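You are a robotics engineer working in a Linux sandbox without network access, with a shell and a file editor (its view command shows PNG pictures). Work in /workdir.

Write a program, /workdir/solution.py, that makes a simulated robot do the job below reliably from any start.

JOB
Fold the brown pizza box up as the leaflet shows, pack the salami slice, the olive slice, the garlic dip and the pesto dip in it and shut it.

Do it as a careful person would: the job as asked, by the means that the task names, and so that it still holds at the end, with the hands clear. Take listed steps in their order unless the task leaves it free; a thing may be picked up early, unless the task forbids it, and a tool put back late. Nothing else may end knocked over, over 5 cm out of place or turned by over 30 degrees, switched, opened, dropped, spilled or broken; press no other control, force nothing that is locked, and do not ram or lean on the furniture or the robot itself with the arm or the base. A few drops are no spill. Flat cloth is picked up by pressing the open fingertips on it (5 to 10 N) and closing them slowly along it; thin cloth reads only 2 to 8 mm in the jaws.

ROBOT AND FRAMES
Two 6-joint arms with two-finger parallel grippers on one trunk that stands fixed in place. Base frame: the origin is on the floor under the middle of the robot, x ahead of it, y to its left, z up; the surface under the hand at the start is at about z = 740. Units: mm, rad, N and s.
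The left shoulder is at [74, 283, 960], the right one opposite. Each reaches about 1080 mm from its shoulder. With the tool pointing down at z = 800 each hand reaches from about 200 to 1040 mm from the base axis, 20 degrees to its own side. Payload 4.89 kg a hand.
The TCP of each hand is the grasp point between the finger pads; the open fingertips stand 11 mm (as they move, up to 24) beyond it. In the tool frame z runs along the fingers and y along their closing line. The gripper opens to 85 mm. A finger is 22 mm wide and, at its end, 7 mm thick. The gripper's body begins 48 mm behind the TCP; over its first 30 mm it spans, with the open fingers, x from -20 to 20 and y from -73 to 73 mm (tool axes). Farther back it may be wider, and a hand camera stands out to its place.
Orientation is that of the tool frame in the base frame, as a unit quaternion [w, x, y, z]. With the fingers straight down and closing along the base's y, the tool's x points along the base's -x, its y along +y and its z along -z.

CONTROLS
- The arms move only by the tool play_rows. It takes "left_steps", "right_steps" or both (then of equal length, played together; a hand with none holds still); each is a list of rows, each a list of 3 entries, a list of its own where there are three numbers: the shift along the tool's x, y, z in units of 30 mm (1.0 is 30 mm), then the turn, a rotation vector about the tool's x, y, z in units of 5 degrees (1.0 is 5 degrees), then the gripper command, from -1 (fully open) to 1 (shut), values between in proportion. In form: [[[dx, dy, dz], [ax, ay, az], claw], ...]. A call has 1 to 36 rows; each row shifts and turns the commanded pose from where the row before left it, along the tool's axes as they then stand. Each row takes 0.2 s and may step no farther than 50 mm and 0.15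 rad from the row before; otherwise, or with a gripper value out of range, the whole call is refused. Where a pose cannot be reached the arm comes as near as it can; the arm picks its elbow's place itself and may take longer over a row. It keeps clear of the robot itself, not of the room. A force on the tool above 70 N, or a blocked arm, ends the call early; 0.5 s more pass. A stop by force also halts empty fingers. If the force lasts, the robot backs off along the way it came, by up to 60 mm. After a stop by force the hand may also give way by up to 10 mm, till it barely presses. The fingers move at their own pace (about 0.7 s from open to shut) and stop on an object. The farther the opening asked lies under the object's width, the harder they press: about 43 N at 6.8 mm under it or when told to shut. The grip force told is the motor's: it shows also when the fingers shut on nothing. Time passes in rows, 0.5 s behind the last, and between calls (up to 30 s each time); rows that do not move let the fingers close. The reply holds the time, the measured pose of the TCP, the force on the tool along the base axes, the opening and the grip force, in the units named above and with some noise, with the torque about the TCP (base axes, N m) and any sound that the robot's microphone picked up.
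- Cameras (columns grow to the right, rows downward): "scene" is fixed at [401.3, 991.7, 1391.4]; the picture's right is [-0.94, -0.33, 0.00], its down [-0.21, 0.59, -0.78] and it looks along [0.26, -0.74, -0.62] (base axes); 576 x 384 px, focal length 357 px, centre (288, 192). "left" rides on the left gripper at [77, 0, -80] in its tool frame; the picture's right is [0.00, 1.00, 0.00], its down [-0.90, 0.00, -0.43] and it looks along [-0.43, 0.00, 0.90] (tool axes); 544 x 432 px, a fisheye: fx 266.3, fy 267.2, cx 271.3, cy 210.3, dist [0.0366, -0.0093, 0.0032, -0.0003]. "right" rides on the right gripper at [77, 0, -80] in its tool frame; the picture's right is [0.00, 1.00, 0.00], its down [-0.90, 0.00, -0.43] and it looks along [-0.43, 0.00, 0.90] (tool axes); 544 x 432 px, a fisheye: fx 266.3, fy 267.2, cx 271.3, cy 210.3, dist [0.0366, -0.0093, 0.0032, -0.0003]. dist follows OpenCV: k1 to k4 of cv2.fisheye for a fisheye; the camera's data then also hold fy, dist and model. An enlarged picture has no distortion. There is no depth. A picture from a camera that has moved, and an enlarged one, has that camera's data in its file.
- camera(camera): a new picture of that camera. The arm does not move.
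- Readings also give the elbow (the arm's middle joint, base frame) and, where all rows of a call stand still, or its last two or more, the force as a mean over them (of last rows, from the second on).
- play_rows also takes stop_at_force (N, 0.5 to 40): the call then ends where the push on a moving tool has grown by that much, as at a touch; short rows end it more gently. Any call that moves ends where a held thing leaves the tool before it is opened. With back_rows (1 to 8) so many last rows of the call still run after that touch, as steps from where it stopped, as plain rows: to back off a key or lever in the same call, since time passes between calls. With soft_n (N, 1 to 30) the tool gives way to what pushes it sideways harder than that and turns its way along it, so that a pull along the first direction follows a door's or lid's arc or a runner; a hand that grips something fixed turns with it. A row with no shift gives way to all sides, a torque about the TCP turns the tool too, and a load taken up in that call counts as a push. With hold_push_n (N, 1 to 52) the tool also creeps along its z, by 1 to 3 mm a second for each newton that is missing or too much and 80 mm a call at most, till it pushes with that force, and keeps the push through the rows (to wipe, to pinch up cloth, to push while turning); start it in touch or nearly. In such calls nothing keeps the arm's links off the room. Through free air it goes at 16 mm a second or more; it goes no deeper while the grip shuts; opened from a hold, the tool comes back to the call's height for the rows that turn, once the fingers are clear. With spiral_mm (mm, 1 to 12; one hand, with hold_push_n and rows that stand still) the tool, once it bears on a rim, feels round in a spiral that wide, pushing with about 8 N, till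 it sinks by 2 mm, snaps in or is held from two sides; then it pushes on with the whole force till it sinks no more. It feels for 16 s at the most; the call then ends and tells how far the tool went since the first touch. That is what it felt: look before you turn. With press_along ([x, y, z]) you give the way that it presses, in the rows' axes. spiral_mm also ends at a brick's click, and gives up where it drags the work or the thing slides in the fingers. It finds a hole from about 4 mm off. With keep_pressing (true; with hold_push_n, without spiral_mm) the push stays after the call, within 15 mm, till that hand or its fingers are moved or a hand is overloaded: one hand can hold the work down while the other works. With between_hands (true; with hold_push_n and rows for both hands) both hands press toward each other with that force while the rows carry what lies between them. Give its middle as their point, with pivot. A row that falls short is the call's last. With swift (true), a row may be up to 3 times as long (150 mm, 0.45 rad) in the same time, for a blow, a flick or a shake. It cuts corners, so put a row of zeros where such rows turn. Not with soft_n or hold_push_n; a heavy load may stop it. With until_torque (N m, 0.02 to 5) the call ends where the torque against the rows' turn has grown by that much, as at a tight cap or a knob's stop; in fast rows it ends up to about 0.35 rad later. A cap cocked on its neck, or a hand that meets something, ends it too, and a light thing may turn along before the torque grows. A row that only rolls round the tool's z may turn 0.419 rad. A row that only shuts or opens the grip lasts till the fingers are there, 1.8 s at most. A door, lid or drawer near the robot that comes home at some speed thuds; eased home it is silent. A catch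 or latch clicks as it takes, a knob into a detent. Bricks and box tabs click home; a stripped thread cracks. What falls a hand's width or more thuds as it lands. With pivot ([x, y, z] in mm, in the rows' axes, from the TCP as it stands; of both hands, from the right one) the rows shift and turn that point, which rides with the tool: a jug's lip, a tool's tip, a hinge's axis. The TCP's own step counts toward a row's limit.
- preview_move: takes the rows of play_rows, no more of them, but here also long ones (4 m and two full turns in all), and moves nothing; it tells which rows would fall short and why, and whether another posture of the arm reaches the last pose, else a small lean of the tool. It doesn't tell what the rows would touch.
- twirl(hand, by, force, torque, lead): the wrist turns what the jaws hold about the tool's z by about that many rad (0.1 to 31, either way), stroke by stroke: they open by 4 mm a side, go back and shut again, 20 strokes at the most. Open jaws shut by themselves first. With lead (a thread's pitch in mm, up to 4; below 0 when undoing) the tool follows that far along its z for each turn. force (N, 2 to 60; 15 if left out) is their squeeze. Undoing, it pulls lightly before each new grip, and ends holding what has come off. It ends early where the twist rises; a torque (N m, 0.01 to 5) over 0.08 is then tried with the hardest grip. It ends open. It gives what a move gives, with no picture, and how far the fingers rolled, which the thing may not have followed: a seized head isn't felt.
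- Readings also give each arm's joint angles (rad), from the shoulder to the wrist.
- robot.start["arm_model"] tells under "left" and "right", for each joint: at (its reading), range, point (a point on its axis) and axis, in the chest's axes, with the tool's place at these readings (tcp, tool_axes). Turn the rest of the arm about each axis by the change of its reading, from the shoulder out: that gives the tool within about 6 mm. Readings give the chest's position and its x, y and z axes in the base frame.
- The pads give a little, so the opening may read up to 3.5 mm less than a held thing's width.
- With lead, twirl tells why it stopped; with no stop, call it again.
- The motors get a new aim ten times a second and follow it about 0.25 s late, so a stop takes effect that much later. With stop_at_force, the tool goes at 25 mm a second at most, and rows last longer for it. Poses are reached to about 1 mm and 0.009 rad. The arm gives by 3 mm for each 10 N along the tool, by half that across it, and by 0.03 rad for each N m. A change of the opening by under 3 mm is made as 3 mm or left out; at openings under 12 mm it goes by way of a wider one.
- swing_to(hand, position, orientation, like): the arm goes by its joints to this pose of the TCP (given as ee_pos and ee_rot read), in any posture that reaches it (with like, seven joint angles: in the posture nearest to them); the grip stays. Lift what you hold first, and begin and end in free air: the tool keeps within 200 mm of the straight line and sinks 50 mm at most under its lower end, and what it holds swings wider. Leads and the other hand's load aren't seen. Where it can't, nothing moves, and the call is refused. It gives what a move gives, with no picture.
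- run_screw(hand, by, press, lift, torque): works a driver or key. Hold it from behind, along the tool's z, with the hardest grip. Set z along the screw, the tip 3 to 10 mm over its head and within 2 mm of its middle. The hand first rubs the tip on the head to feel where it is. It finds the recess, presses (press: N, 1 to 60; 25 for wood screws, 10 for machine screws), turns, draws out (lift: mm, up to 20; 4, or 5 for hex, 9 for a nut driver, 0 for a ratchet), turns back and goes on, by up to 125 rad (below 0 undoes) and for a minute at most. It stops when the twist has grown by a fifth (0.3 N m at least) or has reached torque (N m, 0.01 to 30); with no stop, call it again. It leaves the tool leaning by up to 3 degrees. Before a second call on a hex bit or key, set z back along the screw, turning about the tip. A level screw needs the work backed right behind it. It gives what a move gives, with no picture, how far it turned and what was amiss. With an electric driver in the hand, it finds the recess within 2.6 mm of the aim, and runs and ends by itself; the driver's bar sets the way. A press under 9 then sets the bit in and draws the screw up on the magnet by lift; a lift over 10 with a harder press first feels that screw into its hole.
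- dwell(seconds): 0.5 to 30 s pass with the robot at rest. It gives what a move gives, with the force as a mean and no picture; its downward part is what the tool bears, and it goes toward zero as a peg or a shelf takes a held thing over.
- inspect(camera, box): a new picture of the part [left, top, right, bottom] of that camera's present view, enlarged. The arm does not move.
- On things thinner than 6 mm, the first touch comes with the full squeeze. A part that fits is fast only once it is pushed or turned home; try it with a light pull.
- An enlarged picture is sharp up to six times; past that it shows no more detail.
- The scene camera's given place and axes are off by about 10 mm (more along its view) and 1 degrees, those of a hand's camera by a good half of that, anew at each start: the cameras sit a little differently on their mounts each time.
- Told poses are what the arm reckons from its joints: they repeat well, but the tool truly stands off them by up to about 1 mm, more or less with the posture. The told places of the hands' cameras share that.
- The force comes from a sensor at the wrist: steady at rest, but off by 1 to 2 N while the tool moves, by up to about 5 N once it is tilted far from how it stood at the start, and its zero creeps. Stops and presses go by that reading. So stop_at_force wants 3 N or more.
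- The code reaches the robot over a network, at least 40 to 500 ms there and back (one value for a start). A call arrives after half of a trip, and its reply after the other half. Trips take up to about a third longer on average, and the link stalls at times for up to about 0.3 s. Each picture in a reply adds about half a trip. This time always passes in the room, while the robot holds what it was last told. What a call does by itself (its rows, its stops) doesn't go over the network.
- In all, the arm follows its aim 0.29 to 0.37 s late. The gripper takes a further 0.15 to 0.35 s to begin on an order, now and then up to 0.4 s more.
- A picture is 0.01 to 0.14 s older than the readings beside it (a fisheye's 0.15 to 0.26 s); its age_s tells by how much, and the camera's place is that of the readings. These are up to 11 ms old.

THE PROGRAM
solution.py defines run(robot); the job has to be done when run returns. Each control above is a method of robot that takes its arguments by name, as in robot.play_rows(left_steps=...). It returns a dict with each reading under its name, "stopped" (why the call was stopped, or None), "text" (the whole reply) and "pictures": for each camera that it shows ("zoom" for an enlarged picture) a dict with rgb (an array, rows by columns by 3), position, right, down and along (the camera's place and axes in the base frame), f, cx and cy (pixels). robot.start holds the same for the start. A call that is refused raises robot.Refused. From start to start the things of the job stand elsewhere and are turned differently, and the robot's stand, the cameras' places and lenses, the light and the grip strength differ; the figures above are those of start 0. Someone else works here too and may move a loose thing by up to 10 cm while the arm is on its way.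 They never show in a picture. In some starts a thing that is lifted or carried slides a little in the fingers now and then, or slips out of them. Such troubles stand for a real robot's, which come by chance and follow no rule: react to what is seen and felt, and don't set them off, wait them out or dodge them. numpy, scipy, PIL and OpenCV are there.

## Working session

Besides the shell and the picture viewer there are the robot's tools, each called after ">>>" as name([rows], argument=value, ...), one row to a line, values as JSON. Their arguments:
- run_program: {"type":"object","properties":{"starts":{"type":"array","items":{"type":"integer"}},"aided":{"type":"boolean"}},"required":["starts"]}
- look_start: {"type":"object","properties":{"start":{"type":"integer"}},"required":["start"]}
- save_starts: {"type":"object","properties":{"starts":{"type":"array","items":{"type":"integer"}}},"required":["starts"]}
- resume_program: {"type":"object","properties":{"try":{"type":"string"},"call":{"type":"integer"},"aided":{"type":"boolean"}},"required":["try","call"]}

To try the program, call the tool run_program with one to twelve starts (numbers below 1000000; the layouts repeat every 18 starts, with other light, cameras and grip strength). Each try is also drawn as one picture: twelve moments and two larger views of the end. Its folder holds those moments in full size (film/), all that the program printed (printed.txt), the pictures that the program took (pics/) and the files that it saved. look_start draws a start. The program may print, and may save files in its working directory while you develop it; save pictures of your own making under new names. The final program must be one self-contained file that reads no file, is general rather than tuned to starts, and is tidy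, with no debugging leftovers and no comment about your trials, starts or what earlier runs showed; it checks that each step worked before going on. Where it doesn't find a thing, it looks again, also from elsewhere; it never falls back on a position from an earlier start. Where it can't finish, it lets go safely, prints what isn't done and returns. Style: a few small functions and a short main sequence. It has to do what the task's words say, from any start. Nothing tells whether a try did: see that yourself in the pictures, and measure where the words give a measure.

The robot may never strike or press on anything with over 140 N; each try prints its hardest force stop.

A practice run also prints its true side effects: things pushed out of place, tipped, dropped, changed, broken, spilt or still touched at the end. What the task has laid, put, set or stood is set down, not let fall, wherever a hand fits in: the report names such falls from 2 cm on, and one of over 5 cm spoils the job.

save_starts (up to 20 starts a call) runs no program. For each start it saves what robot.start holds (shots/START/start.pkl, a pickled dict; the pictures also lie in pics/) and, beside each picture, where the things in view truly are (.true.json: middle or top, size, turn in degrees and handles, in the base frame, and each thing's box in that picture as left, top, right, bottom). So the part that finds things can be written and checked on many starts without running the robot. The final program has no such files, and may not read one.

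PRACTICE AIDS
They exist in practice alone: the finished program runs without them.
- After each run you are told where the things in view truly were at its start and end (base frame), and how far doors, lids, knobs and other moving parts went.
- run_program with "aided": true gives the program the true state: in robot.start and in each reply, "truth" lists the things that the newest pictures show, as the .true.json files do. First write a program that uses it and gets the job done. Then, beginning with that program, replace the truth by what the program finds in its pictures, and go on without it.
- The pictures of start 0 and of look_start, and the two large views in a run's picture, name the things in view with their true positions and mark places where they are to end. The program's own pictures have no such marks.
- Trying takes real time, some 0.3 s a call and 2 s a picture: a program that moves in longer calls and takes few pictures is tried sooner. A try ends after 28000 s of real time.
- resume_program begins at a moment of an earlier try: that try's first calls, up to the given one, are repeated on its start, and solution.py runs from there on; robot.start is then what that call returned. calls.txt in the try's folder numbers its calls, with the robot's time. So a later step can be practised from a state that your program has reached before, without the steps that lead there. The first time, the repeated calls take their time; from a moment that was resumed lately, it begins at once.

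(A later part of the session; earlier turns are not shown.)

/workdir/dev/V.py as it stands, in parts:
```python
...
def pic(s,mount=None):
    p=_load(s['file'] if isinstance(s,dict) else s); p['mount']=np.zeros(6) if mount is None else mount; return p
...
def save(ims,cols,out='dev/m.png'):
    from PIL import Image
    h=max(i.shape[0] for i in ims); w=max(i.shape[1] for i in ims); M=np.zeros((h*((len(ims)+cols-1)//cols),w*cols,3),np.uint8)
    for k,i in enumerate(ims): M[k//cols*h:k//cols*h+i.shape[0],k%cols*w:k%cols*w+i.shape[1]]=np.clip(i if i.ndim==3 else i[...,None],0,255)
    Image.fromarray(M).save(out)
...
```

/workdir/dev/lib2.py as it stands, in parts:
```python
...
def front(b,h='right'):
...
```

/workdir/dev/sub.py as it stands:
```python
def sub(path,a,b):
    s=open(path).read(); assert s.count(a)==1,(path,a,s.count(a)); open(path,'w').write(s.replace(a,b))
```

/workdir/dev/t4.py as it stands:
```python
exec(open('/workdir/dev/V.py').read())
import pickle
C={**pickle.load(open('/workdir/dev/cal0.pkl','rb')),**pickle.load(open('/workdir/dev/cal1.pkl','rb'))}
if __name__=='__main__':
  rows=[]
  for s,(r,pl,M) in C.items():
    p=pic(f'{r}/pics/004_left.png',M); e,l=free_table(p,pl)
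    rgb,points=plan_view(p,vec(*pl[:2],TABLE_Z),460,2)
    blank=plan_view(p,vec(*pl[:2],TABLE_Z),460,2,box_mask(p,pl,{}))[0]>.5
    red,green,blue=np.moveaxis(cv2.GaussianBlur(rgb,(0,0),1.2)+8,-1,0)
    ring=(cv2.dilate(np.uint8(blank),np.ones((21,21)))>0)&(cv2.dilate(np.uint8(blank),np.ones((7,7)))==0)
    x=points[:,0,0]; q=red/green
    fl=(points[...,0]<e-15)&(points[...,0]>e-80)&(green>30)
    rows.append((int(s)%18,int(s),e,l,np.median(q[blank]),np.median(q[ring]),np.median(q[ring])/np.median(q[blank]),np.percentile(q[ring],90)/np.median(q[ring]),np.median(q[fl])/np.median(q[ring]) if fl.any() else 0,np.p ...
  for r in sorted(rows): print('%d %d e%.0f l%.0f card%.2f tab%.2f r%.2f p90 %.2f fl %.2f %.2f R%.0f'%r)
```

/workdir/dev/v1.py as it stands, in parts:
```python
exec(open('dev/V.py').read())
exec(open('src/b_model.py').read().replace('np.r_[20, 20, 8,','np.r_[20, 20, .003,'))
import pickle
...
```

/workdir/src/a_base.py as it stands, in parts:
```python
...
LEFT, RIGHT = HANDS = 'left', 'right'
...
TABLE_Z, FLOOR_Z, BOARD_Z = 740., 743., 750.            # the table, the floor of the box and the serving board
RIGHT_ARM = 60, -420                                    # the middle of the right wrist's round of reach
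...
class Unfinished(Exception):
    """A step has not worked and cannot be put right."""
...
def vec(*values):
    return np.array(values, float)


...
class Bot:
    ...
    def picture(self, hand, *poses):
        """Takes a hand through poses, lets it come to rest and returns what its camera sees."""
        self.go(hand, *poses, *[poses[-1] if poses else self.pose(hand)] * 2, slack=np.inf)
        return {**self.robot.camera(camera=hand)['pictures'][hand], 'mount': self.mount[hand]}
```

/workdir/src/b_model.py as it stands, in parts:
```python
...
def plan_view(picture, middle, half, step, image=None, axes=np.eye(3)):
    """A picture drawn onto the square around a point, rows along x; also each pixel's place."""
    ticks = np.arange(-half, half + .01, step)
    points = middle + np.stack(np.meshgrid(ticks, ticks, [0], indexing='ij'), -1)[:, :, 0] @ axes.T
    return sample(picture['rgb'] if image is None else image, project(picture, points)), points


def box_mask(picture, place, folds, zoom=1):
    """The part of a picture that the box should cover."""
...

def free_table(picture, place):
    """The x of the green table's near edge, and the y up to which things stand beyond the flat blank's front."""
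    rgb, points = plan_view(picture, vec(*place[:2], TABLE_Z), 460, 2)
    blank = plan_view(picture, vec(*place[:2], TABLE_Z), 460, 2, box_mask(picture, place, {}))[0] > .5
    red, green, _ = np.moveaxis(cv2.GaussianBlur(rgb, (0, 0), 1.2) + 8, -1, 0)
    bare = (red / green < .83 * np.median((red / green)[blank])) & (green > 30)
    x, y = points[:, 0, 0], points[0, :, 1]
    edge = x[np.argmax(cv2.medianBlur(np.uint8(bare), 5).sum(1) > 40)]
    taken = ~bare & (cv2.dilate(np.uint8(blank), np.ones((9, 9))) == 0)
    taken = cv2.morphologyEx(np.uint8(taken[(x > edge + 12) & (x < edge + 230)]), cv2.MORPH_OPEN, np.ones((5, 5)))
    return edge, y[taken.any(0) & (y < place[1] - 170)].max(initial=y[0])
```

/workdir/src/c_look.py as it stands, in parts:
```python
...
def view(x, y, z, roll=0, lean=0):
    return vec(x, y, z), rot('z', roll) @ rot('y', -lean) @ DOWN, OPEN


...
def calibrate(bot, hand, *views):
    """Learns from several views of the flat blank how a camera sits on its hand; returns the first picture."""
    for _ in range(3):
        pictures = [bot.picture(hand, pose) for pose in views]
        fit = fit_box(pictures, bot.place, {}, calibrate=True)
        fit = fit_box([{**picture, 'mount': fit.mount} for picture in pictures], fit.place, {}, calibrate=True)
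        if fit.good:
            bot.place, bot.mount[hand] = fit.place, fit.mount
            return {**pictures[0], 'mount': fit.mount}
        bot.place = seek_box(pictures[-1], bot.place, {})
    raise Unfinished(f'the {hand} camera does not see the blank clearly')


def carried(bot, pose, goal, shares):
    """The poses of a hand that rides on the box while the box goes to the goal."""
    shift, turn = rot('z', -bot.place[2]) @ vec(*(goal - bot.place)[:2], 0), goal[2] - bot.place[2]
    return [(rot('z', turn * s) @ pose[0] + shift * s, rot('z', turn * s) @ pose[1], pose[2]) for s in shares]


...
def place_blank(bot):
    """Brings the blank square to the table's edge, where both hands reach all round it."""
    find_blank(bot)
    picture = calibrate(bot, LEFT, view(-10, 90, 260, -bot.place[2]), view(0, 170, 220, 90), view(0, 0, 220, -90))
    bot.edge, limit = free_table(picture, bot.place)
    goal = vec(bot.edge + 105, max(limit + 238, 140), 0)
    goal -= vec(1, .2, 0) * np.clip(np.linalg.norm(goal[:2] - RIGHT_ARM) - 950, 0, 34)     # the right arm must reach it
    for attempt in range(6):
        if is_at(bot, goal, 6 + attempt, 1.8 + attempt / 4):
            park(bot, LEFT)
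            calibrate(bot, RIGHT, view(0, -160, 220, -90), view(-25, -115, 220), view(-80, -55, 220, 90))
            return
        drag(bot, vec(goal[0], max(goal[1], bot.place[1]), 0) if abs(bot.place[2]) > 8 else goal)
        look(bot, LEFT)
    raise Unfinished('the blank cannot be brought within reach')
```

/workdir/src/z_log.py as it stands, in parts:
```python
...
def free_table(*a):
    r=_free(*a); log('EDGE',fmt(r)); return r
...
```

View /workdir/dev/m.png

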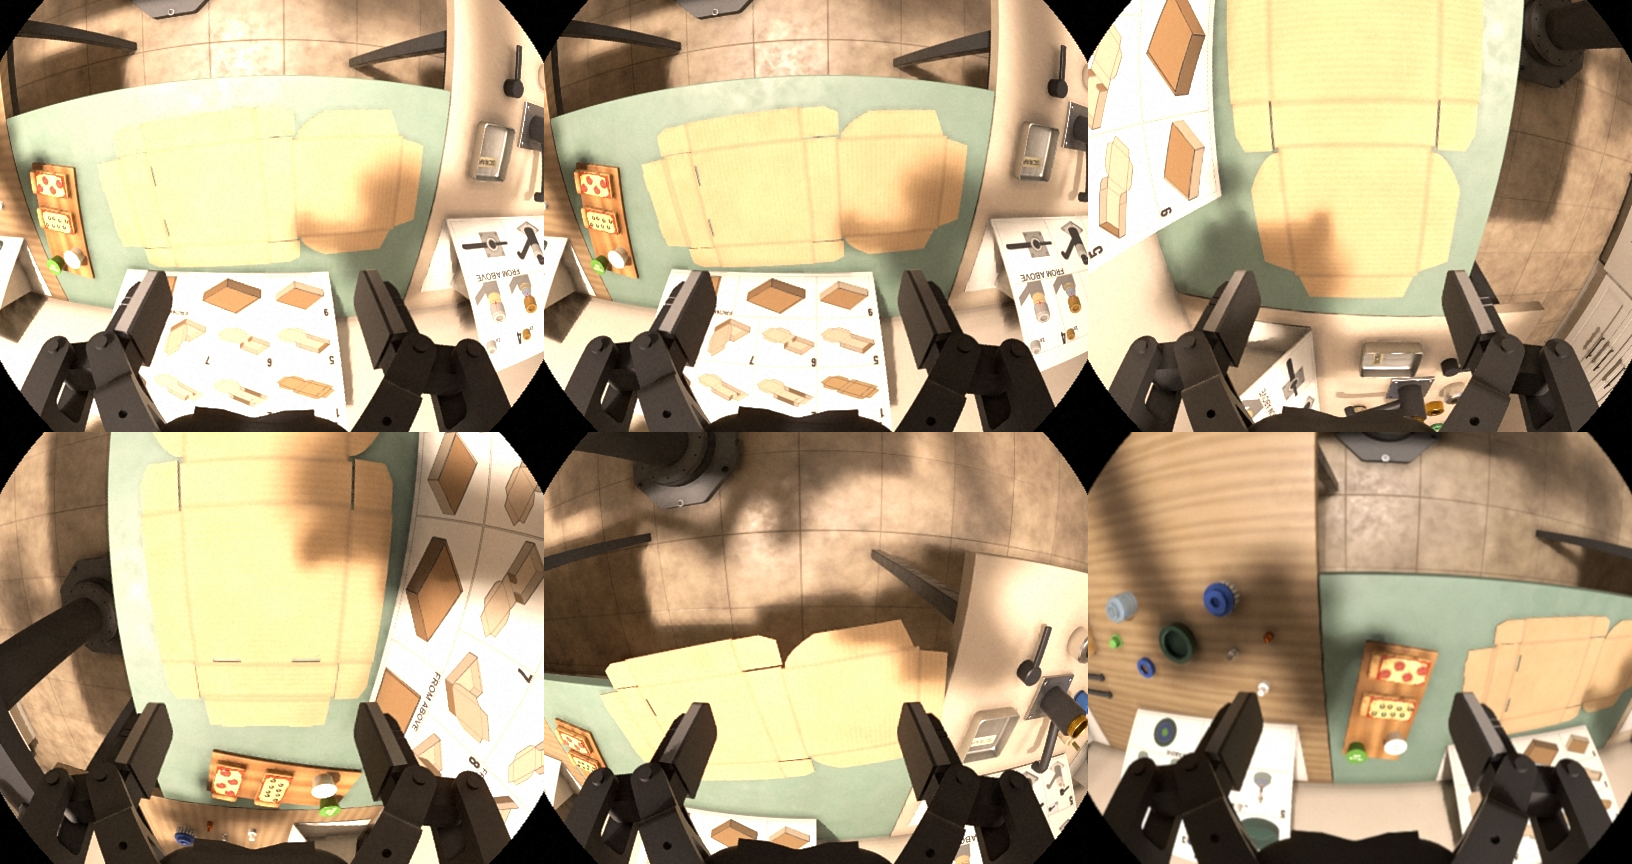

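```bash
cd /workdir && cat > dev/t6.py <<'E'
exec(open('/workdir/dev/t4.py').read().split("if __name__")[0])
def free2(picture, place, dbg=False):
    rgb, points = plan_view(picture, vec(*place[:2], TABLE_Z), 460, 2)
    blank = np.uint8(plan_view(picture, vec(*place[:2], TABLE_Z), 460, 2, box_mask(picture, place, {}))[0] > .5)
    near, around = (cv2.dilate(blank, np.ones((size, size))) > 0 for size in (9, 31))
    red, green, _ = np.moveaxis(cv2.GaussianBlur(rgb, (0, 0), 1.2) + 8, -1, 0)
    clear = ~near & (green > 30) & (red < 255)
    bare = clear & (red / green < 1.1 * np.percentile((red / green)[around & clear], 25))
    x, y = points[:, 0, 0], points[0, :, 1]
    edge = x[np.argmax(cv2.medianBlur(np.uint8(bare), 5).sum(1) > 40)]
    taken = ~bare & ~near
    taken = cv2.morphologyEx(np.uint8(taken[(x > edge + 12) & (x < edge + 230)]), cv2.MORPH_OPEN, np.ones((5, 5)))
    if dbg: return [rgb,bare*255.]
    return edge, y[taken.any(0) & (y < place[1] - 170)].max(initial=y[0])
def gain(p,g): return {**p,'rgb':np.uint8(np.clip(p['rgb']*g,0,255))}
if __name__=='__main__':
  REF={}
  for s,(r,pl,M) in C.items():
    if s!='160': REF.setdefault(int(s)%18,[]).append(free_table(pic(f'{r}/pics/004_left.png',M),pl))
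  REF={k:np.median(v,0) for k,v in REF.items()}
  for g in (.4,.6,1,1.2,1.4,1.6,1.8):
    bad=[];badold=0
    for s,(r,pl,M) in C.items():
        p=gain(pic(f'{r}/pics/004_left.png',M),g); d=vec(*free2(p,pl))-REF[int(s)%18]
        badold+=np.abs(vec(*free_table(p,pl))-REF[int(s)%18]).max()>5
        if np.abs(d).max()>5: bad.append((s,*d.round()))
    print(g,'old',badold,'new',len(bad),' '.join('%s:%d,%d'%b for b in bad[:12]))
  r,pl,M=C['160']; p=pic(f'{r}/pics/004_left.png',M); save(free2(p,pl,1),2)
E
python dev/t6.py
```

```text
0.4 old 1 new 0 
0.6 old 1 new 0 
1 old 1 new 0 
1.2 old 10 new 1 160:-16,96
1.4 old 45 new 3 158:-1,76 160:-16,96 107:-1,86
1.6 old 62 new 21 106:0,96 110:-46,93 117:2,48 119:-2,68 121:0,144 123:-68,88 125:1,87 129:0,104 137:1,68 158:-81,76 160:-16,96 39:-36,103
1.8 old 64 new 50 37:1,59 104:56,29 106:2,96 108:98,86 110:-50,93 51:1,88 115:1,98 117:244,48 119:4,68 121:2,144 123:-76,88 125:1,99
```

View /workdir/dev/m.png

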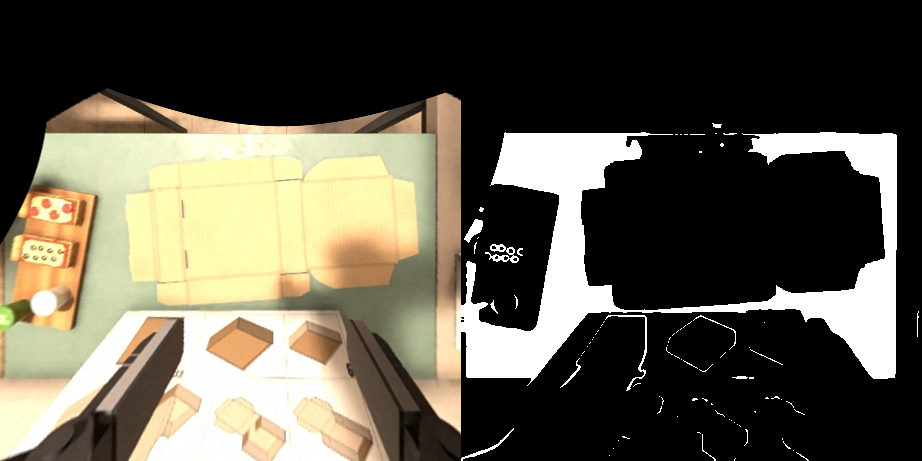

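```bash
cd /workdir && cp -r src old/src_ctx11a && python - <<'E'
exec(open('dev/sub.py').read())
s=open('src/b_model.py').read()
a=s[s.index('def free_table'):]
b='''def free_table(picture, place):
    """The x of the green table's near edge, and the y up to which things stand beyond the flat blank's front."""
    rgb, points = plan_view(picture, vec(*place[:2], TABLE_Z), 460, 2)
    blank = np.uint8(plan_view(picture, vec(*place[:2], TABLE_Z), 460, 2, box_mask(picture, place, {}))[0] > .5)
    near, around = (cv2.dilate(blank, np.ones((size, size))) > 0 for size in (9, 31))
    red, green, _ = np.moveaxis(cv2.GaussianBlur(rgb, (0, 0), 1.2) + 8, -1, 0)
    tint, clear = red / green, ~near & (green < 250)    # glare has no colour to go by
    bare = clear & (green > 30) & (red < 250) & (tint < 1.1 * np.percentile(tint[around & ~near], 25))
    x, y = points[:, 0, 0], points[0, :, 1]
    edge = x[np.argmax(cv2.medianBlur(np.uint8(bare), 5).sum(1) > 40)]
    taken = np.uint8(clear & ~bare)[(x > edge + 12) & (x < edge + 230)]
    taken = cv2.morphologyEx(taken, cv2.MORPH_OPEN, np.ones((5, 5)))
    return edge, y[taken.any(0) & (y < place[1] - 170)].max(initial=y[0])
'''
sub('src/b_model.py',a,b)
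E
cat > dev/t6.py <<'E'
exec(open('/workdir/dev/t4.py').read().split("if __name__")[0])
def gain(p,g): return {**p,'rgb':np.uint8(np.clip(p['rgb']*g,0,255))}
if __name__=='__main__':
  REF={};D=[]
  for s,(r,pl,M) in C.items():
    REF.setdefault(int(s)%18,[]).append(free_table(pic(f'{r}/pics/004_left.png',M),pl)); D.append(pl[0]-REF[int(s)%18][-1][0])
  REF={k:np.median(v,0) for k,v in REF.items()}; print(sorted((k,*v.round()) for k,v in REF.items()).__repr__().replace('np.float64',''), min(D),max(D))
  for g in (.4,.6,1,1.2,1.4,1.6,1.8):
    bad=[]
    for s,(r,pl,M) in C.items():
        p=gain(pic(f'{r}/pics/004_left.png',M),g); d=vec(*free_table(p,pl))-REF[int(s)%18]
        if np.abs(d).max()>5: bad.append((s,*d.round()))
    print(g,'new',len(bad),' '.join('%s:%d,%d'%b for b in bad[:12]))
E
python dev/t6.py
```

```text
[(0, (502.0), (17.0)), (1, (653.0), (-102.0)), (2, (603.0), (-150.0)), (3, (552.0), (-75.0)), (4, (552.0), (-17.0)), (5, (651.0), (-108.0)), (6, (550.0), (-119.0)), (7, (602.0), (-92.0)), (8, (602.0), (-62.0)), (9, (651.0), (-124.0)), (10, (502.0), (-72.0)), (11, (601.0), (-106.0)), (12, (653.0), (-2.0)), (13, (552.0), (-104.0)), (14, (551.0), (-130.0)), (15, (651.0), (-191.0)), (16, (552.0), (23.0)), (17, (502.0), (-135.0))] 128.0 196.0
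0.4 new 0 
0.6 new 0 
1 new 0 
1.2 new 1 160:-17,1
1.4 new 1 160:-17,1
1.6 new 16 104:113,-2 108:106,0 110:-47,93 117:244,48 123:-70,88 129:266,102 149:56,0 158:-81,75 160:-17,-1 39:-36,102 107:-53,108 54:162,86
1.8 new 39 37:235,58 104:131,-2 106:269,95 108:-70,86 110:-51,93 117:-18,48 119:-92,68 121:146,143 123:-78,88 127:-49,58 129:264,102 137:-87,68
```

```bash
cd /workdir && python - <<'E'
exec(open('dev/sub.py').read())
f='src/c_look.py'
sub(f,'''    """Learns from several views of the flat blank how a camera sits on its hand; returns the first picture."""''','''    """Learns from several views of the flat blank how a camera sits on its hand."""''')
sub(f,'''            return {**pictures[0], 'mount': fit.mount}
''','''            return
''')
sub(f,'''def carried(bot''','''def find_room(bot):
    """Finds the table's edge and returns the place there at which both hands reach all round the blank."""
    for x, y, z in (-10, 90, 260), (-50, 20, 280), (-70, 120, 230):
        bot.edge, limit = free_table(bot.picture(LEFT, view(x, y, z, -bot.place[2])), bot.place)
        if 30 < bot.place[0] - bot.edge < 300:
            goal = vec(bot.edge + 105, max(limit + 238, 140), 0)
            return goal - vec(1, .2, 0) * np.clip(np.linalg.norm(goal[:2] - RIGHT_ARM) - 950, 0, 34)
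    raise Unfinished("the table's edge is not to be seen")


def carried(bot''')
sub(f,'''    picture = calibrate(bot, LEFT, view(-10, 90, 260, -bot.place[2]), view(0, 170, 220, 90), view(0, 0, 220, -90))
    bot.edge, limit = free_table(picture, bot.place)
    goal = vec(bot.edge + 105, max(limit + 238, 140), 0)
    goal -= vec(1, .2, 0) * np.clip(np.linalg.norm(goal[:2] - RIGHT_ARM) - 950, 0, 34)     # the right arm must reach it
''','''    calibrate(bot, LEFT, view(0, 170, 220, 90), view(0, 0, 220, -90), view(-10, 90, 260, -bot.place[2]))
    goal = find_room(bot)
''')
sub(f,'''"""Brings the blank square to the table's edge, where both hands reach all round it."""''','''"""Brings the blank square to the table's edge."""''')
E
cat src/z_log.py dev/build.sh; cat src/b_see.py src/c_steps.py
```

```text
import pickle, sys, time
SH={'left side':'LS','right side':'RS','left front ear':'LFE','right front ear':'RFE','left back ear':'LBE','right back ear':'RBE','front wall':'FW','wall top':'WT','inner wall':'IW','back wall':'BW','lid':'LID','left lid wing':'LW','right lid wing':'RW','lid flap':'FL'}
NCALL=[0]; SEEN={}; SHOTS=[]; LAST={}
def log(*a):
    with open('log.txt','a') as f: print(NCALL[0],*a,file=f)
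def fmt(v): return '('+' '.join(f'{x:.1f}' for x in v)+')'
def caller(skip):
    f=sys._getframe(2)
    while f.f_code.co_name in skip: f=f.f_back
    return f.f_code.co_name
def force(bot,hand): return bot.frame()[1].T @ vec(*bot.last[hand + '_contact_force'])
_play=Bot.play
def play(self,rows,**o):
    NCALL[0]+=1
    try: return _play(self,rows,**o)
    finally:
        h=list(rows)[0]; L=self.last
        e=' '.join(l for l in L['text'].split('\n') if not l.startswith(('time','left_','right_','chest','left joints','right joints')))
        if 'by as much as was asked' in e: e='TOUCH'
        m=self.to_box((*self.reading(h),0))[0]
        log(caller(('path','go','touch','stay','rise','under_edge','picture','picture_','set_down','carry')),h[0],fmt(m),'d',fmt(m-self.pose(h)[0]),'F',fmt(force(self,h)),'op',self.opening(h),L[h+'_grasp_force'],'|',fmt(force(self,LEFT if h==RIGHT else RIGHT)),e[:200])
Bot.play=play
_dwell=Bot.dwell
def dwell(self,s):
    NCALL[0]+=1; _dwell(self,s); log('dwell',fmt(force(self,LEFT)),fmt(force(self,RIGHT)))
Bot.dwell=dwell
def true_place(T):
    M={'':(0,0),'front wall':(0,-96.5),'back wall':(0,96.5),'left side':(-91.5,-0.25),'right side':(91.5,-0.25)}
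    if abs(T.get('back wall',{'now':9})['now'])<3: M['lid']=(0,146.5); M['lid flap']=(0,329.5)
    A=np.array([M[k] for k in M if k in T],float); P=np.array([T[k].get('pivot',T[k].get('centre'))[:2] for k in M if k in T],float)
    if len(A)<3: return vec(np.nan,np.nan,np.nan)
    a=(A-A.mean(0))@[1,1j]; p=(P-P.mean(0))@[1,1j]; yaw=np.degrees(np.angle((p*a.conj()).sum()))
    return vec(*(P.mean(0)-rot('z',yaw)[:2,:2]@A.mean(0)),yaw)
def picture_(self,hand,*poses):
    self.go(hand, *poses, *[poses[-1] if poses else self.pose(hand)] * 2, slack=np.inf)
    NCALL[0]+=1; r=self.robot.camera(camera=hand)
    T={t['name'].replace('brown pizza box','').strip():t for t in r.get('truth',[])}
    SEEN.update(T); LAST.clear(); LAST.update(T); tag=caller(('<listcomp>','search'))
    SHOTS.append(dict(n=NCALL[0],cam=hand,tag=tag,truth=T,place=self.place.copy(),folds=dict(self.folds),mount=self.mount[hand].copy(),edge=self.edge,tcp={h:self.reading(h) for h in HANDS},op={h:self.opening(h) for h in HANDS}))
    pickle.dump(SHOTS,open('shots.pkl','wb'))
    if tag in('look','calibrate'): log('T',fmt(true_place(T)),' '.join(sorted(f"{SH[n]}={t['now']:.0f}" for n,t in T.items() if n in SH and abs(t['now'])>1.5)))
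    return {**r['pictures'][hand],'mount':self.mount[hand]}
Bot.picture=picture_
_locate=locate; _fit=fit_box; SC=[]
def fit_box(*a,**k):
    r=_fit(*a,**k); SC.append(r.score)
    if k.get('calibrate'): log('CAL',r.score,r.good,'err',fmt(r.place-true_place(LAST)),np.round(r.mount,2))
    return r
def locate(picture,place,folds,wanted):
    SC.clear(); r=_locate(picture,place,folds,wanted); SHOTS[-1]['wanted']=wanted
    log('FIT',list(wanted)[-1] if wanted else '-',r.good,r.score,'err',fmt(r.place-true_place(LAST)),'dev',fmt([r.folds[k]-a for k,a in wanted.items()][-3:]),[int(s) for s in SC])
    return r
_free=free_table
def free_table(*a):
    r=_free(*a); log('EDGE',fmt(r)); return r
_match=match_food
_tilted=match_tilted
def match_tilted(p,food,s):
    r=_tilted(p,food,s); t=LAST.get(food.name)
    if r is not s: log('TILTED',food.name,'%.2f -> %.2f'%(s.score,r.score),fmt(r.foot),*((t['centre'],t['tilt']) if t else ()))
    return r
def match_food(picture,food,foot,radius,yaws,step,*tilt):
    r=_match(picture,food,foot,radius,yaws,step,*tilt); t=LAST.get(food.name)
    if tilt: return r
    log('FOOD',caller(('<genexpr>','search')),food.name,'%.2f'%r.score,fmt(r.foot),*(('err',fmt(r.foot-[*t['centre'][:2],t['foot_top_z'][0]]),'yaw %.0f'%((r.yaw-t['yaw']+180)%360-180 if food.spots else 0),'tilt',t['tilt']) if t else ()))
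    return r
cd /workdir; python - "$@" <<'P'
import sys
parts=['a_base','b_model','b_see','c_look','c_steps']+sys.argv[1:]
open('solution.py','w').write('\n'.join(open(f'src/{p}.py').read().rstrip('\n')+'\n' for p in parts))
P
python -m pyflakes solution.py 2>/dev/null | head; python -c "import ast;ast.parse(open('/workdir/solution.py').read())"; wc -l solution.py

# ---------------------------------------------------------------- seeing the food

Kind = namedtuple('Kind', 'width top squeeze grip_z tip_z sure')
Food = namedtuple('Food', 'name kind colour spots spot_radius place')
SLICE, DIP = Kind(50, 17.5, 46, 9, 4.5, .42), Kind(44, 26, 39, 24, 12, .52)
CHEESE, WHITE, GREEN = ((.4, .7), (.25, 1.5)), ((.03, -.1), (.22, .55)), ((1, .32), (.7, .47))
SALAMI = (-35.8, -6.7), (-14.8, 8.5), (3, -9.7), (22.7, 8.1)
OLIVES = (-38.3, -8.5), (-28.3, 7.3), (-20.3, -7.3), (-11.8, 8), (-1.3, -8.8), (5.2, 10.8), (13, -7.3), (23.2, 11)
FOODS = (Food('salami slice', SLICE, CHEESE, SALAMI, 9.4, (-24.5, -32)),
         Food('olive slice', SLICE, CHEESE, OLIVES, 4.8, (-24.5, 40)),
         Food('garlic dip', DIP, WHITE, (), 0, (52.5, -32)),
         Food('pesto dip', DIP, GREEN, (), 0, (52.5, 40)))
Sight = namedtuple('Sight', 'score foot yaw')


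def edge_field(image, faint):
    """The direction of edges, whichever side is brighter, as two layers that fade where edges are faint."""
    slopes = cv2.Sobel(image, -1, 1, 0) + 1j * cv2.Sobel(image, -1, 0, 1)
    field = (np.atleast_3d(slopes) ** 2).sum(-1)
    field /= np.abs(field) + faint ** 2
    return np.dstack([field.real, field.imag])


def food_template(food, yaw, step):
    """The edges and the area of the main colour on top of a thing that is turned by yaw."""
    ticks = np.arange(-1, 1.001, 1 / round(food.kind.width * (1.2 if food.spots else .65) / step))
    ticks *= len(ticks) // 2 * step
    x, y = np.moveaxis(np.stack(np.meshgrid(ticks, ticks, indexing='ij'), -1) @ rot('z', yaw)[:2, :2], -1, 0)

    def edges_of(distance):
        return edge_field(distance, 1) * np.exp(-(distance / step) ** 2)[..., None]

    if food.spots:
        spots = food.spot_radius - np.min([np.hypot(x - a, y - b) for a, b in food.spots], 0)
        outside = np.max([spots, np.abs(x + 8.5) - 38, np.abs(y) - 20.5], 0)
        crust = np.abs(x - 42) < 6                      # its sides tell one end of a slice from the other
        edges = edges_of(spots) + 2 * edges_of(np.abs(y) - 24) * crust[..., None]
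    else:
        outside = np.hypot(x, y) - 22
        edges = edges_of(outside)
    inside, rim = outside < 0, (outside > 0) & (outside < 4)
    return np.float32(edges / np.linalg.norm(edges, axis=-1).sum()), np.float32(inside / inside.sum() - rim / rim.sum())


def match_food(pictures, food, foot, radius, yaws, step, tilt=(0, 0)):
    """The match that all pictures agree on best, for a thing within radius of the point foot and in its plane."""
    templates = [food_template(food, yaw, step) for yaw in (yaws if food.spots else [0])]
    axes = Rotation.from_rotvec([*tilt, 0], degrees=True).as_matrix()
    top, margin, scores = food.kind.top * axes[:, 2], len(templates[0][0]) // 2, 0
    for picture in pictures:
        rgb, points = plan_view(picture, foot + top, (margin + radius // step) * step, step, axes=axes)
        logs = np.log(cv2.GaussianBlur(rgb, (0, 0), .8) + 8)
        off_colour = (logs @ [[-1, 1], [2, 0], [-1, -1]] - food.colour[0]) / food.colour[1]
        layers = np.float32(edge_field(logs, .35)), np.float32(np.exp(-(off_colour ** 2).sum(-1)))
        edges, colour = (np.array([cv2.matchTemplate(layers[k], template[k], cv2.TM_CCORR) for template in templates])
                         for k in (0, 1))
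        scores += edges * np.sqrt(np.clip(colour / .3, 0, 1)) / len(pictures)
    k, i, j = np.unravel_index(scores.argmax(), scores.shape)
    return Sight(scores[k, i, j], points[i + margin, j + margin] - top, yaws[k])


def match_tilted(pictures, food, sight):
    """Raises and tilts the plane of a level match while that helps, as what has fallen may lie on an edge."""
    best, tilt = sight, vec(0, 0)
    steps = [sign * step for step in np.diag([6, 6, 3]) for sign in (1, -1)]
    for _ in range(12):
        tries = [match_food(pictures, food, best.foot + [0, 0, z], 10, best.yaw + vec(-3, 0, 3), 1, tilt + turn)
                 for *turn, z in steps]
        k = np.argmax([match.score for match in tries])
        if tries[k].score <= best.score:
            break
        best, tilt = tries[k], tilt + steps[k][:2]
    return best if best.score > sight.score + .05 else sight

# ---------------------------------------------------------------- folding the tray

def under_edge(bot, hand, pose_at):
    """Sets an open finger on the table beside a flat edge; returns the fingertip's height there."""
    pose = pose_at(0)
    bot.go(hand, moved(pose, z=80), moved(pose, z=7))
    bot.touch(hand, 9, 3)
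    return bot.pose(hand)[0][2] - pose[0][2] - 1.5


def fold_side(bot, side):
    """Pushes on the edge of a side until it rises, and bends it over until the crease has set."""
    axes = rot('y', 4 * side) @ rot('z', -90) @ DOWN

    def at(angle, radius, z=0):
        return tips_at(vec(side * (91.5 + radius * cos(angle)), 15, radius * sin(angle) + z), axes, OPEN, side)

    floor = under_edge(bot, LEFT, lambda z: at(0, 53, z))
    angles = 3, 7, 12, 18, 25, 32, *range(40, 141, 10), 147
    bot.path(LEFT, [at(0, radius, floor) for radius in (49, 46, 43, 42.5)]
             + [at(a, np.interp(a, [30, 60, 90], [42.5, 42, 40])) for a in angles])
    bot.dwell(12)
    bot.path(LEFT, [at(a, 41) for a in (130, 110, 90, 70)] + [at(70, 41, 60)])


def fold_ear(bot, hand, side, end):
    """Sweeps an ear of a standing side inward with the shut fingers."""
    axes = rot('x', 35 if end == FRONT else 0) @ DOWN   # a side that is still loose must be touched low down

    def at(angle):
        outward, along = vec(side * cos(angle), end * sin(angle), 0), vec(-side * sin(angle), end * cos(angle), 0)
        thickness = np.abs(outward @ axes[:, :2]) @ [11, 7] + 1.5
        return tips_at(vec(side * 92.5, end * 93.3, 10) + 42 * along + thickness * outward, axes, 0)

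    bot.go(hand, moved(at(-22), z=65))
    bot.path(hand, [at(a) for a in (-22, *range(-10, 141, 10), 142)])
    bot.dwell(12)
    bot.path(hand, [at(a) for a in range(127, 55, -15)] + [moved(at(60), z=70)])


def outer_tip(y, z, tilt, opening=OPEN, end=FRONT):
    """The pose with the tip of the finger that is nearer that end of the blank at (y, z)."""
    return tips_at(vec(0, y, z), rot('x', -end * tilt) @ DOWN, opening, end)


def astride(z, opening):
    """The pose with one finger on either side of the front wall."""
    return tips_at(vec(0, -93, z), DOWN, opening)


def crease_wall_top(bot):
    """Lifts the front panel by its edge and pushes on, so that it buckles at the top of the wall."""
    def at(angle):
        radius = 104 - np.interp(angle, [3, 8, 17, 25], [5.5, 4.5, 4, 6])
        tilt = np.interp(angle, [1.5, 5, 12, 20], [4, 12, 30, 45])
        return outer_tip(-96.5 - radius * cos(angle), radius * sin(angle) - .5, tilt)

    floor = under_edge(bot, RIGHT, lambda z: outer_tip(-206, z, 4))
    bot.path(RIGHT, [outer_tip(y, floor, 4) for y in (-201, -198, -195.5, -195)]
             + [at(a) for a in (1.5, 3, 5, 8, 11, 14, 17, 20, 22.5)]
             + [outer_tip(*p) for p in ((-185, 40.5, 45), (-180, 42, 45), (-174, 43, 45), (-166, 43, 38),
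                                        (-156, 43, 28), (-144, 43, 18), (-130, 40, 10))], turn=.07)
    bot.path(RIGHT, [outer_tip(-146, 35, 6), outer_tip(-153, 20, 4)]
             + [outer_tip(y, floor, 4) for y in (-153, -147, -143.5, -142.5)], step=10)
    if bot.lag(RIGHT)[2] > 5:                           # the gripper rides on the panel's edge: ease it down
        bot.path(RIGHT, [outer_tip(-143.5, floor, 5 + i, 75 - 10 * i) for i in (0, 1, 2, 2, 2, 2)], step=2)
        bot.path(RIGHT, [outer_tip(y, floor, 4) for y in (-143.5, -142.5)], step=2)


def standing(angle):
    """The pose with the right hand's outer finger behind the front wall as that rises."""
    radius = np.interp(angle, [40, 90], [46, 38])
    y = -96.5 - radius * cos(angle) - np.interp(angle, [40, 90], [0, 2])
    return outer_tip(y, radius * sin(angle), np.interp(angle, [30, 90], [4, 30]))


def fold_front(bot):
    """Stands the front wall up, rolls the inner wall over the ears and pinches it home."""
    angles = 3, 7, 12, 18, 25, 32, 40, 50, 60, 70, 80, 90
    if bot.folds.get('front wall', 0) < 15:
        crease_wall_top(bot)
    else:
        bot.go(RIGHT, moved(standing(25), z=90))
        angles = angles[4:]
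    bot.path(RIGHT, [standing(a) for a in angles] + [outer_tip(-99, 37, 66)])
    rolling = (37, 64, 45), (36, 45, 37), (36, 27, 31), (35, 4, 27), (26, 0, 24)
    bot.path(RIGHT, [outer_tip(-99, *p) for p in rolling], step=2.5, turn=.05)
    pinch_front(bot)


def pinch_front(bot):
    """Pinches the double wall flat, then lowers the fingers, which drags the tabs into their slots."""
    for _ in range(4):
        bot.path(RIGHT, [outer_tip(-99, 13, 0, 23)] * 2, step=2.5)
        if bot.lag(RIGHT)[2] > 15:                      # the inner wall lies on an ear and must not be forced
            return bot.rise(RIGHT, 120)
        bot.path(RIGHT, [outer_tip(-99, 17, 0, 13)], step=1.2)
        bot.path(RIGHT, [astride(17, 0)] * 14)
        if bot.opening(RIGHT) < 10.8:
            break
    bot.path(RIGHT, [astride(9, 0)] * 6, step=1.5)
    bot.path(RIGHT, [astride(11, 40)] * 4 + [astride(75, 40)])


def seat_front(bot):
    """Presses on the top of the front wall, and pinches it again while it stands too high."""
    pose = tips_at(vec(0, -90, 60), rot('x', 5) @ rot('z', -90) @ DOWN, 0)
    for tries_left in 2, 1, 0:
        bot.go(RIGHT, moved(pose, z=20), pose)
        bot.touch(RIGHT, 15, 4)
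        bot.stay(RIGHT, 10, hold_push_n=45)
        height = 60 + bot.reading(RIGHT)[0][2] - bot.to_base(pose)[0][2]
        bot.rise(RIGHT, 120)
        if height < 53.2 or not tries_left:
            return
        bot.go(RIGHT, astride(80, 30), astride(30, 30))
        pinch_front(bot)


def slide_tray(bot, goal):
    """Takes the tray by its front wall and slides it to the goal."""
    for _ in range(3):
        bot.go(RIGHT, astride(100, 36), astride(60, 36))
        if not bot.touch(RIGHT, 32, 5):
            bot.path(RIGHT, [astride(28, opening) for opening in (25, 15, 3, 3, 3)])
            if 8 < bot.opening(RIGHT) < 12:
                bot.path(RIGHT, carried(bot, bot.pose(RIGHT), goal, np.linspace(0, 1, 9)))
                bot.place = goal
            bot.set_jaws(RIGHT, 36)
        bot.rise(RIGHT, 120)
        look(bot, LEFT)
        if is_at(bot, goal, 10, 3):
            return
    raise Unfinished('the tray cannot be turned on the table')
< truncated lines 283-333 >
... 60)])


def fold_flap(bot):
    """Turns the flap up between the fingers until the crease has set."""
    up, inward = lid_axes(40)

    def fork(angle, opening=0):
        out, near = up * cos(angle) + inward * sin(angle), vec(NEAR, 0, 0)
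        axes = tool_axes(near * cos(35) - out * sin(35), -out * cos(35) - near * sin(35))
        return tips_at(vec(0, 96.5, 1.5) + 233 * up + 17 * out, axes, opening)

    start = bot.folds.get('flap', 0)
    bot.go(LEFT, drawn_back(fork(start, 70), 110), drawn_back(fork(start, 70), 50))
    bot.path(LEFT, [fork(start, opening) for opening in (70, 55, 40, 25, 10, 0, 0, 0)])
    bot.path(LEFT, [fork(a) for a in np.r_[5:113:7, 113] if a > start])
    bot.dwell(10)
    bot.path(LEFT, [fork(a) for a in np.r_[106:64:-7]] + [fork(65, 30)] * 3 + [drawn_back(fork(65, 30), 70)])


# ---------------------------------------------------------------- packing

OVER_BOX = view(10, -20, 170, lean=15)


def find_food(bot, food, first):
    """Looks for a thing beside the box and in it, from one place after another, beginning with the given one."""
    middle = vec(bot.edge + 220, bot.place[1] - 250, BOARD_Z)
    poses = [bot.to_box(moved(view(x, y, 230, lean=lean), *middle))
             for x, y, lean in ((-150, -80, 8), (10, -80, 8), (-90, -200, 15), (-120, 40, 15))]
    poses.insert(1, OVER_BOX)
    for pose in poses[first:] + poses[:first]:
        sight = match_food([bot.picture(RIGHT, pose)], food, middle, 330, np.arange(0, 360, 8), 2)
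        if sight.score > food.kind.sure:
            return sight
    raise Unfinished(f'the {food.name} is not to be seen')


def look_closely(bot, food, sight, heading, lean):
    """Makes sure of a thing's place, level and turn from two heights over it."""
    pose = bot.to_box(grasp(food.kind, sight.foot, heading, lean, food.kind.width + 10))
    pictures = [bot.picture(RIGHT, moved(pose, z=z)) for z in (110, 35)]
    in_box = np.abs(bot.to_box((sight.foot, DOWN, 0))[0]).max() < 90
    yaws = sight.yaw + np.r_[-12:13:3, 168:193:3]
    return match_tilted(pictures, food, best_of(*(match_food(pictures, food, vec(*sight.foot[:2], z), 28, yaws, 1)
                                                  for z in ([FLOOR_Z] if in_box else [TABLE_Z, BOARD_Z]))))


def goal_of(bot, food):
    return Sight(1, bot.to_base((vec(*food.place, FLOOR_Z - TABLE_Z), DOWN, 0))[0], bot.place[2])


def lies_well(bot, food, sight):
    """Whether a thing lies at its place, where the wings and the flap come down clear of it."""
    x, y, z = np.abs((sight.foot - goal_of(bot, food).foot) @ bot.frame()[1])
    askew = abs(sin(sight.yaw - bot.place[2])) if food.spots else 0
    return sight.score > food.kind.sure and x + 25 * askew < 5 and y < 9 and z < 5


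def follow_box(bot, *poses):
    """Looks from above whether the box has been moved, and returns the picture."""
    picture = bot.picture(RIGHT, *poses)
    fit = locate(picture, bot.place, bot.folds, {})
    if fit.good:
        bot.place = fit.place
    return picture


def astray(bot):
    """The things that do not lie at their places in the box."""
    picture, foods = follow_box(bot, OVER_BOX), []
    for food in FOODS:
        _, foot, yaw = goal_of(bot, food)
        if not lies_well(bot, food, match_food([picture], food, foot, 20, yaw + np.r_[-9:10:3, 171:190:3], 1)):
            foods.append(food)
    return foods


def within_reach(pose):
    """Whether the right arm gets to a pose in the base frame with its elbow still a little bent."""
    return np.linalg.norm((pose[0] - 255 * pose[1][:, 2])[:2] - RIGHT_ARM) < 905


def grasp(kind, foot, heading, lean, opening):
    """The pose in which the right hand holds a thing that stands on the point foot."""
    axes = rot('z', heading) @ rot('y', -lean) @ DOWN
    beyond = (kind.grip_z - kind.tip_z) / cos(lean)
    return jaws(tips_at(foot + vec(0, 0, kind.grip_z) + axes[:, 2] * beyond, axes, kind.width), opening)


def bearing_of(foot):
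    return np.degrees(np.arctan2(*(foot[:2] - RIGHT_ARM)[::-1]))


def along(line, heading):
    """Of the two directions along a line, the one that is nearer a heading."""
    return heading + (line - heading + 90) % 180 - 90


def plan_grasp(bot, food, sight, swing):
    """A heading and a lean of the hand that serve both to take a thing and to set it down, or None."""
    ahead, goal = bearing_of(sight.foot), goal_of(bot, food)
    for heading in [along(sight.yaw, ahead)] if food.spots else [ahead + swing, ahead]:
        for lean in (15, 20, 24, 28) if food.spots else (15, 20, 24, 28, 32):
            if (within_reach(grasp(food.kind, sight.foot, heading, lean, 0))
                    and within_reach(grasp(food.kind, goal.foot, goal.yaw, lean, 0))):
                return heading, lean
    return None


def pull_closer(bot, food, sight):
    """Hooks the fingertips behind a thing that lies too far out and draws it toward the robot."""
    ahead = bearing_of(sight.foot)
    heading = (ahead + along(sight.yaw + 90, ahead)) / 2 if food.spots else ahead
    out = vec(cos(heading), sin(heading), 0)
    behind = sight.foot + (food.kind.width - 4) * out
    steep, flat = (tips_at(behind + vec(0, 0, z), rot('z', heading) @ rot('y', -lean) @ DOWN, 30)
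                   for lean, z in ((35, 12.5), (45, 16)))
    pose = bot.to_box(steep if within_reach(steep) else flat)
    bot.go(RIGHT, moved(pose, z=70), moved(pose, z=25))
    bot.touch(RIGHT, 25, 4)
    hooked = bot.to_base(bot.pose(RIGHT))
    bot.path(RIGHT, [bot.to_box(moved(hooked, *(-distance * out))) for distance in (90, 82)], step=8)
    bot.rise(RIGHT, 120)


def carry(bot, step, *poses):
    """Moves the right hand with its load; returns False as soon as that shifts in the jaws or leaves them."""
    bot.play({RIGHT: bot.rows(RIGHT, poses, step, .13)})
    return not bot.last['stopped'] and has_load(bot, RIGHT)


def take(bot, food, sight, heading, lean):
    """Picks a thing up gently and lifts it higher than the walls; returns whether the hand has it well."""
    kind = food.kind
    heading = along(sight.yaw, heading) if food.spots else heading
    pose = bot.to_box(grasp(kind, sight.foot, heading, lean, kind.width + 10))
    bot.go(RIGHT, moved(pose, z=32))
    if bot.touch(RIGHT, 32, 3.5):
        if bot.pose(RIGHT)[0][2] > pose[0][2] + 6:
            return False
        pose = moved(bot.pose(RIGHT), z=3)
    bot.path(RIGHT, [pose])
    bot.set_jaws(RIGHT, kind.squeeze)
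    return carry(bot, 15, *(moved(bot.pose(RIGHT), z=z) for z in (15, TABLE_Z + 72 - sight.foot[2])))


def put(bot, food, lean):
    """Sets the held thing down in the box and returns True; one that shifts on the way is taken back instead."""
    start, pose = bot.pose(RIGHT), grasp(food.kind, vec(*food.place, FLOOR_Z - TABLE_Z), 0, lean, food.kind.squeeze)
    if not carry(bot, 25, moved(pose, z=69)):
        bot.go(RIGHT, moved(bot.pose(RIGHT), z=50), moved(start, z=50))     # it may hang lower than the walls
        return False
    follow_box(bot)
    bot.path(RIGHT, [moved(pose, z=69)], step=25)
    set_down(bot, RIGHT, pose[0][2] - 1)
    bot.set_jaws(RIGHT, food.kind.width + 4)
    bot.rise(RIGHT, 110)
    return True


def pack_one(bot, food, may_pull):
    """Moves a thing until it is seen at its place; if it is out of reach and may not be pulled, returns its x."""
    sight, misses = None, 0
    for _ in range(9):
        sight = sight or find_food(bot, food, misses // 2)
        plan = plan_grasp(bot, food, sight, 25 * misses * (-1) ** misses)
        if plan is None:
            if not may_pull:
                return sight.foot[0]
            pull_closer(bot, food, sight)
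            sight = None
            continue
        sight = look_closely(bot, food, sight, *plan)
        if lies_well(bot, food, sight):
            bot.rise(RIGHT, 130)
            return 0
        if sight.score > food.kind.sure and take(bot, food, sight, *plan) and put(bot, food, plan[1]):
            sight = goal_of(bot, food)
        else:
            let_go(bot, RIGHT)
            sight, misses = None, misses + 1
    raise Unfinished(f'the {food.name} cannot be brought to its place')


# ---------------------------------------------------------------- shutting

def pressing(point, normal, tilt=62, opening=50):
    """The pose with the left hand's inner finger on the outer face of card through a point (y, z)."""
    across, back = vec(cos(tilt), -sin(tilt)), vec(sin(tilt), cos(tilt))
    depth = min((a * across + b * back) @ normal for a, b in ((0, 0), (-6.5, 0), (-13, 6.5)))
    return tips_at(vec(0, *(point + normal * (1.5 - depth))), rot('x', -tilt) @ DOWN, opening, -1)


def behind_lid(angle, distance):
    """Pushes on the lid while it is still in line with the back wall."""
    return pressing(vec(96.5, 1.5) + distance * vec(cos(angle), sin(angle)), vec(sin(angle), -cos(angle)))


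def on_lid(slope, distance=36, tilt=62, opening=50):
    """Pushes on the lid while it stands open by slope on the upright back wall."""
    point = vec(96.5, 51.5) + distance * vec(-cos(slope), sin(slope))
    return pressing(point, vec(sin(slope), cos(slope)), tilt, opening)


def on_lid_and_wall(slope):
    """Pushes on the lid with one finger while the other keeps the back wall upright."""
    tilt, opening = min(62, slope + 17), np.interp(slope, [16, 45], [66, 50])
    for distance in np.arange(34, 80, .25):
        pose = on_lid(slope, distance, tilt, opening)
        if (pose[0] + pose[1] @ vec(0, opening / 2, tip_length(opening)))[1] <= 98:
            break
    return pose


def fence(y, z):
    """The pose with the flanks of the right hand's fingertips at (y, z), facing the front wall."""
    axes = rot('x', 30) @ rot('z', 90) @ DOWN
    return tips_at(vec(0, y, z) + 11 * axes[:, 0], axes, 50)


def tucking(slope, flap, radius=28, wider=0):
    """The pose with the right hand's fingers on lid and flap, bending the flap in to that angle."""
    half, axes = (180 - flap) / 2, rot('x', flap / 2 - slope) @ DOWN
    crease = vec(0, 96.5 - 183 * cos(slope), 51.5 + 183 * sin(slope))
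    opening = 2 * (radius * sin(half) + 1.5 * cos(half)) + wider
    return tips_at(crease + axes[:, 2] * (radius * cos(half) - 1.5 * sin(half)), axes, opening)


def swing_lid(bot):
    """The left hand swings the lid over while the right one braces the box."""
    bot.go(RIGHT, fence(-125, 120), fence(-110, 30))
    bot.path(RIGHT, [fence(-94, 30)], step=4)
    start = behind_lid(26, 215)
    bot.go(LEFT, (vec(0, 400, 300), *start[1:]), drawn_back(start, 60))
    bot.path(LEFT, [behind_lid(a, np.interp(a, [50, 88], [215, 88])) for a in np.arange(26, 89, 3.1)]
             + [on_lid(slope) for slope in range(88, 47, -4)])
    bot.path(LEFT, [on_lid_and_wall(slope) for slope in range(45, 23, -3)])


def grip_crease(bot):
    """Sets the right hand's fingers astride the crease of the flap; returns whether they sit well."""
    for lower in 0, 2, -2:
        bot.path(RIGHT, [drawn_back(tucking(24, 65), 55)])
        bot.path(RIGHT, [drawn_back(tucking(24 - lower, 65), 10), tucking(22, 65)], step=6)
        if bot.opening(RIGHT) < 55 and bot.lag(RIGHT)[2] < 2.5:
            return True
    return False


def tuck_flap(bot):
    """Bends the flap in, so that it passes behind the front wall; returns whether the lid then goes right down."""
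    bot.path(RIGHT, [tucking(22, flap) for flap in (70, 75, 80, 85, 90, 95, 100, 105, 108, 108, 108)]
             + [tucking(slope, 108) for slope in (20, 18, 16, 14, 12, 10.5, 10.5, 10.5)]
             + [tucking(9, 100, 25), tucking(7, 92, 20), tucking(5, 88, 14)])
    home = tips_at(vec(0, -55, 54), rot('x', 20) @ DOWN, 0)
    bot.path(RIGHT, [moved(bot.pose(RIGHT), z=25), moved(home, z=31)])
    bot.touch(RIGHT, 31, 20)
    return bot.reading(RIGHT)[0][2] < bot.to_base(home)[0][2] + 4


def shut_lid(bot):
    """Shuts the lid and takes both hands off it; returns whether it went right down."""
    swing_lid(bot)
    bot.path(RIGHT, [fence(-150, 110)])
    is_down = grip_crease(bot) and tuck_flap(bot)
    bot.path(RIGHT, [moved(bot.pose(RIGHT), y=-30, z=100)])
    park(bot, RIGHT)
    bot.path(LEFT, [moved(bot.pose(LEFT), y=30, z=40), moved(bot.pose(LEFT), y=120, z=240)])
    bot.dwell(10)
    return is_down


# ---------------------------------------------------------------- the job

def fold_tray(bot):
    pin(bot, RIGHT, 30)
    for side, name in SIDE.items():
        make_fold(bot, LEFT, {f'{name} side': 82}, fold_side, side)
    park(bot, LEFT)
    park(bot, RIGHT)
    pin(bot, LEFT, 50)
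    for side, name in SIDE.items():
        make_fold(bot, RIGHT, {f'{name} front ear': 85}, fold_ear, RIGHT, side, FRONT)
    for _ in range(3):
        make_fold(bot, RIGHT, TRAY, fold_front)
        seat_front(bot)
        if look(bot, RIGHT, TRAY):
            return bot.rise(LEFT, 170)
    raise Unfinished('the tabs of the front wall do not hold')


def fold_lid(bot):
    look(bot, LEFT)
    x, y, _ = bot.place                                 # turned so that the flap overhangs the table's edge
    slide_tray(bot, vec(x - 6, max(y - 82, np.interp(x, [605, 755], [170, 135])), np.interp(x, [605, 755], [14, 20])))
    pin(bot, RIGHT, 50)
    for side, name in SIDE.items():
        make_fold(bot, LEFT, {f'{name} back ear': 85}, fold_ear, LEFT, side, BACK)
    make_fold(bot, LEFT, {'lid': 1, 'back wall': 37.5}, raise_lid)
    if bot.place[0] < 640:                              # too near the robot for the left arm to get round a wing
        bot.rise(RIGHT, 120)
        slide_tray(bot, vec(655, *bot.place[1:]))
        pin(bot, RIGHT, 50)
    for side, name in SIDE.items():
        make_fold(bot, LEFT, {f'{name} wing': 93}, fold_wing, side)
    make_fold(bot, LEFT, {'flap': 66}, fold_flap)
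    bot.rise(RIGHT, 170)


def pack(bot):
    bot.go(LEFT, (vec(35, 250, 330), rot('x', -25) @ DOWN, OPEN))
    left_at = {food: pack_one(bot, food, may_pull=False) for food in FOODS}
    for _ in range(2):
        foods = astray(bot)
        if not foods:
            return
        for food in sorted(foods, key=left_at.get):     # the nearer first, or one would be pulled against the other
            pack_one(bot, food, may_pull=True)


def shut(bot):
    park(bot, RIGHT)
    look(bot, LEFT)
    for _ in range(3):
        is_down = shut_lid(bot)
        if look(bot, RIGHT, SHUT) and is_down:
            return
    raise Unfinished('the lid will not stay shut')


def run(robot):
    bot = Bot(robot)
    steps = [(place_blank, 'placing the blank'), (fold_tray, 'folding the tray'), (fold_lid, 'folding the lid'),
             (pack, 'packing the food'), (shut, 'shutting the box')]
    try:
        while steps:
            steps[0][0](bot)
            steps.pop(0)
    except (Unfinished, robot.Refused) as reason:
        for hand in HANDS:
            with suppress(Unfinished, robot.Refused):
                let_go(bot, hand)
        print(f'Stopped, as {reason}. Not done:', ', '.join(name for _, name in steps))
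```

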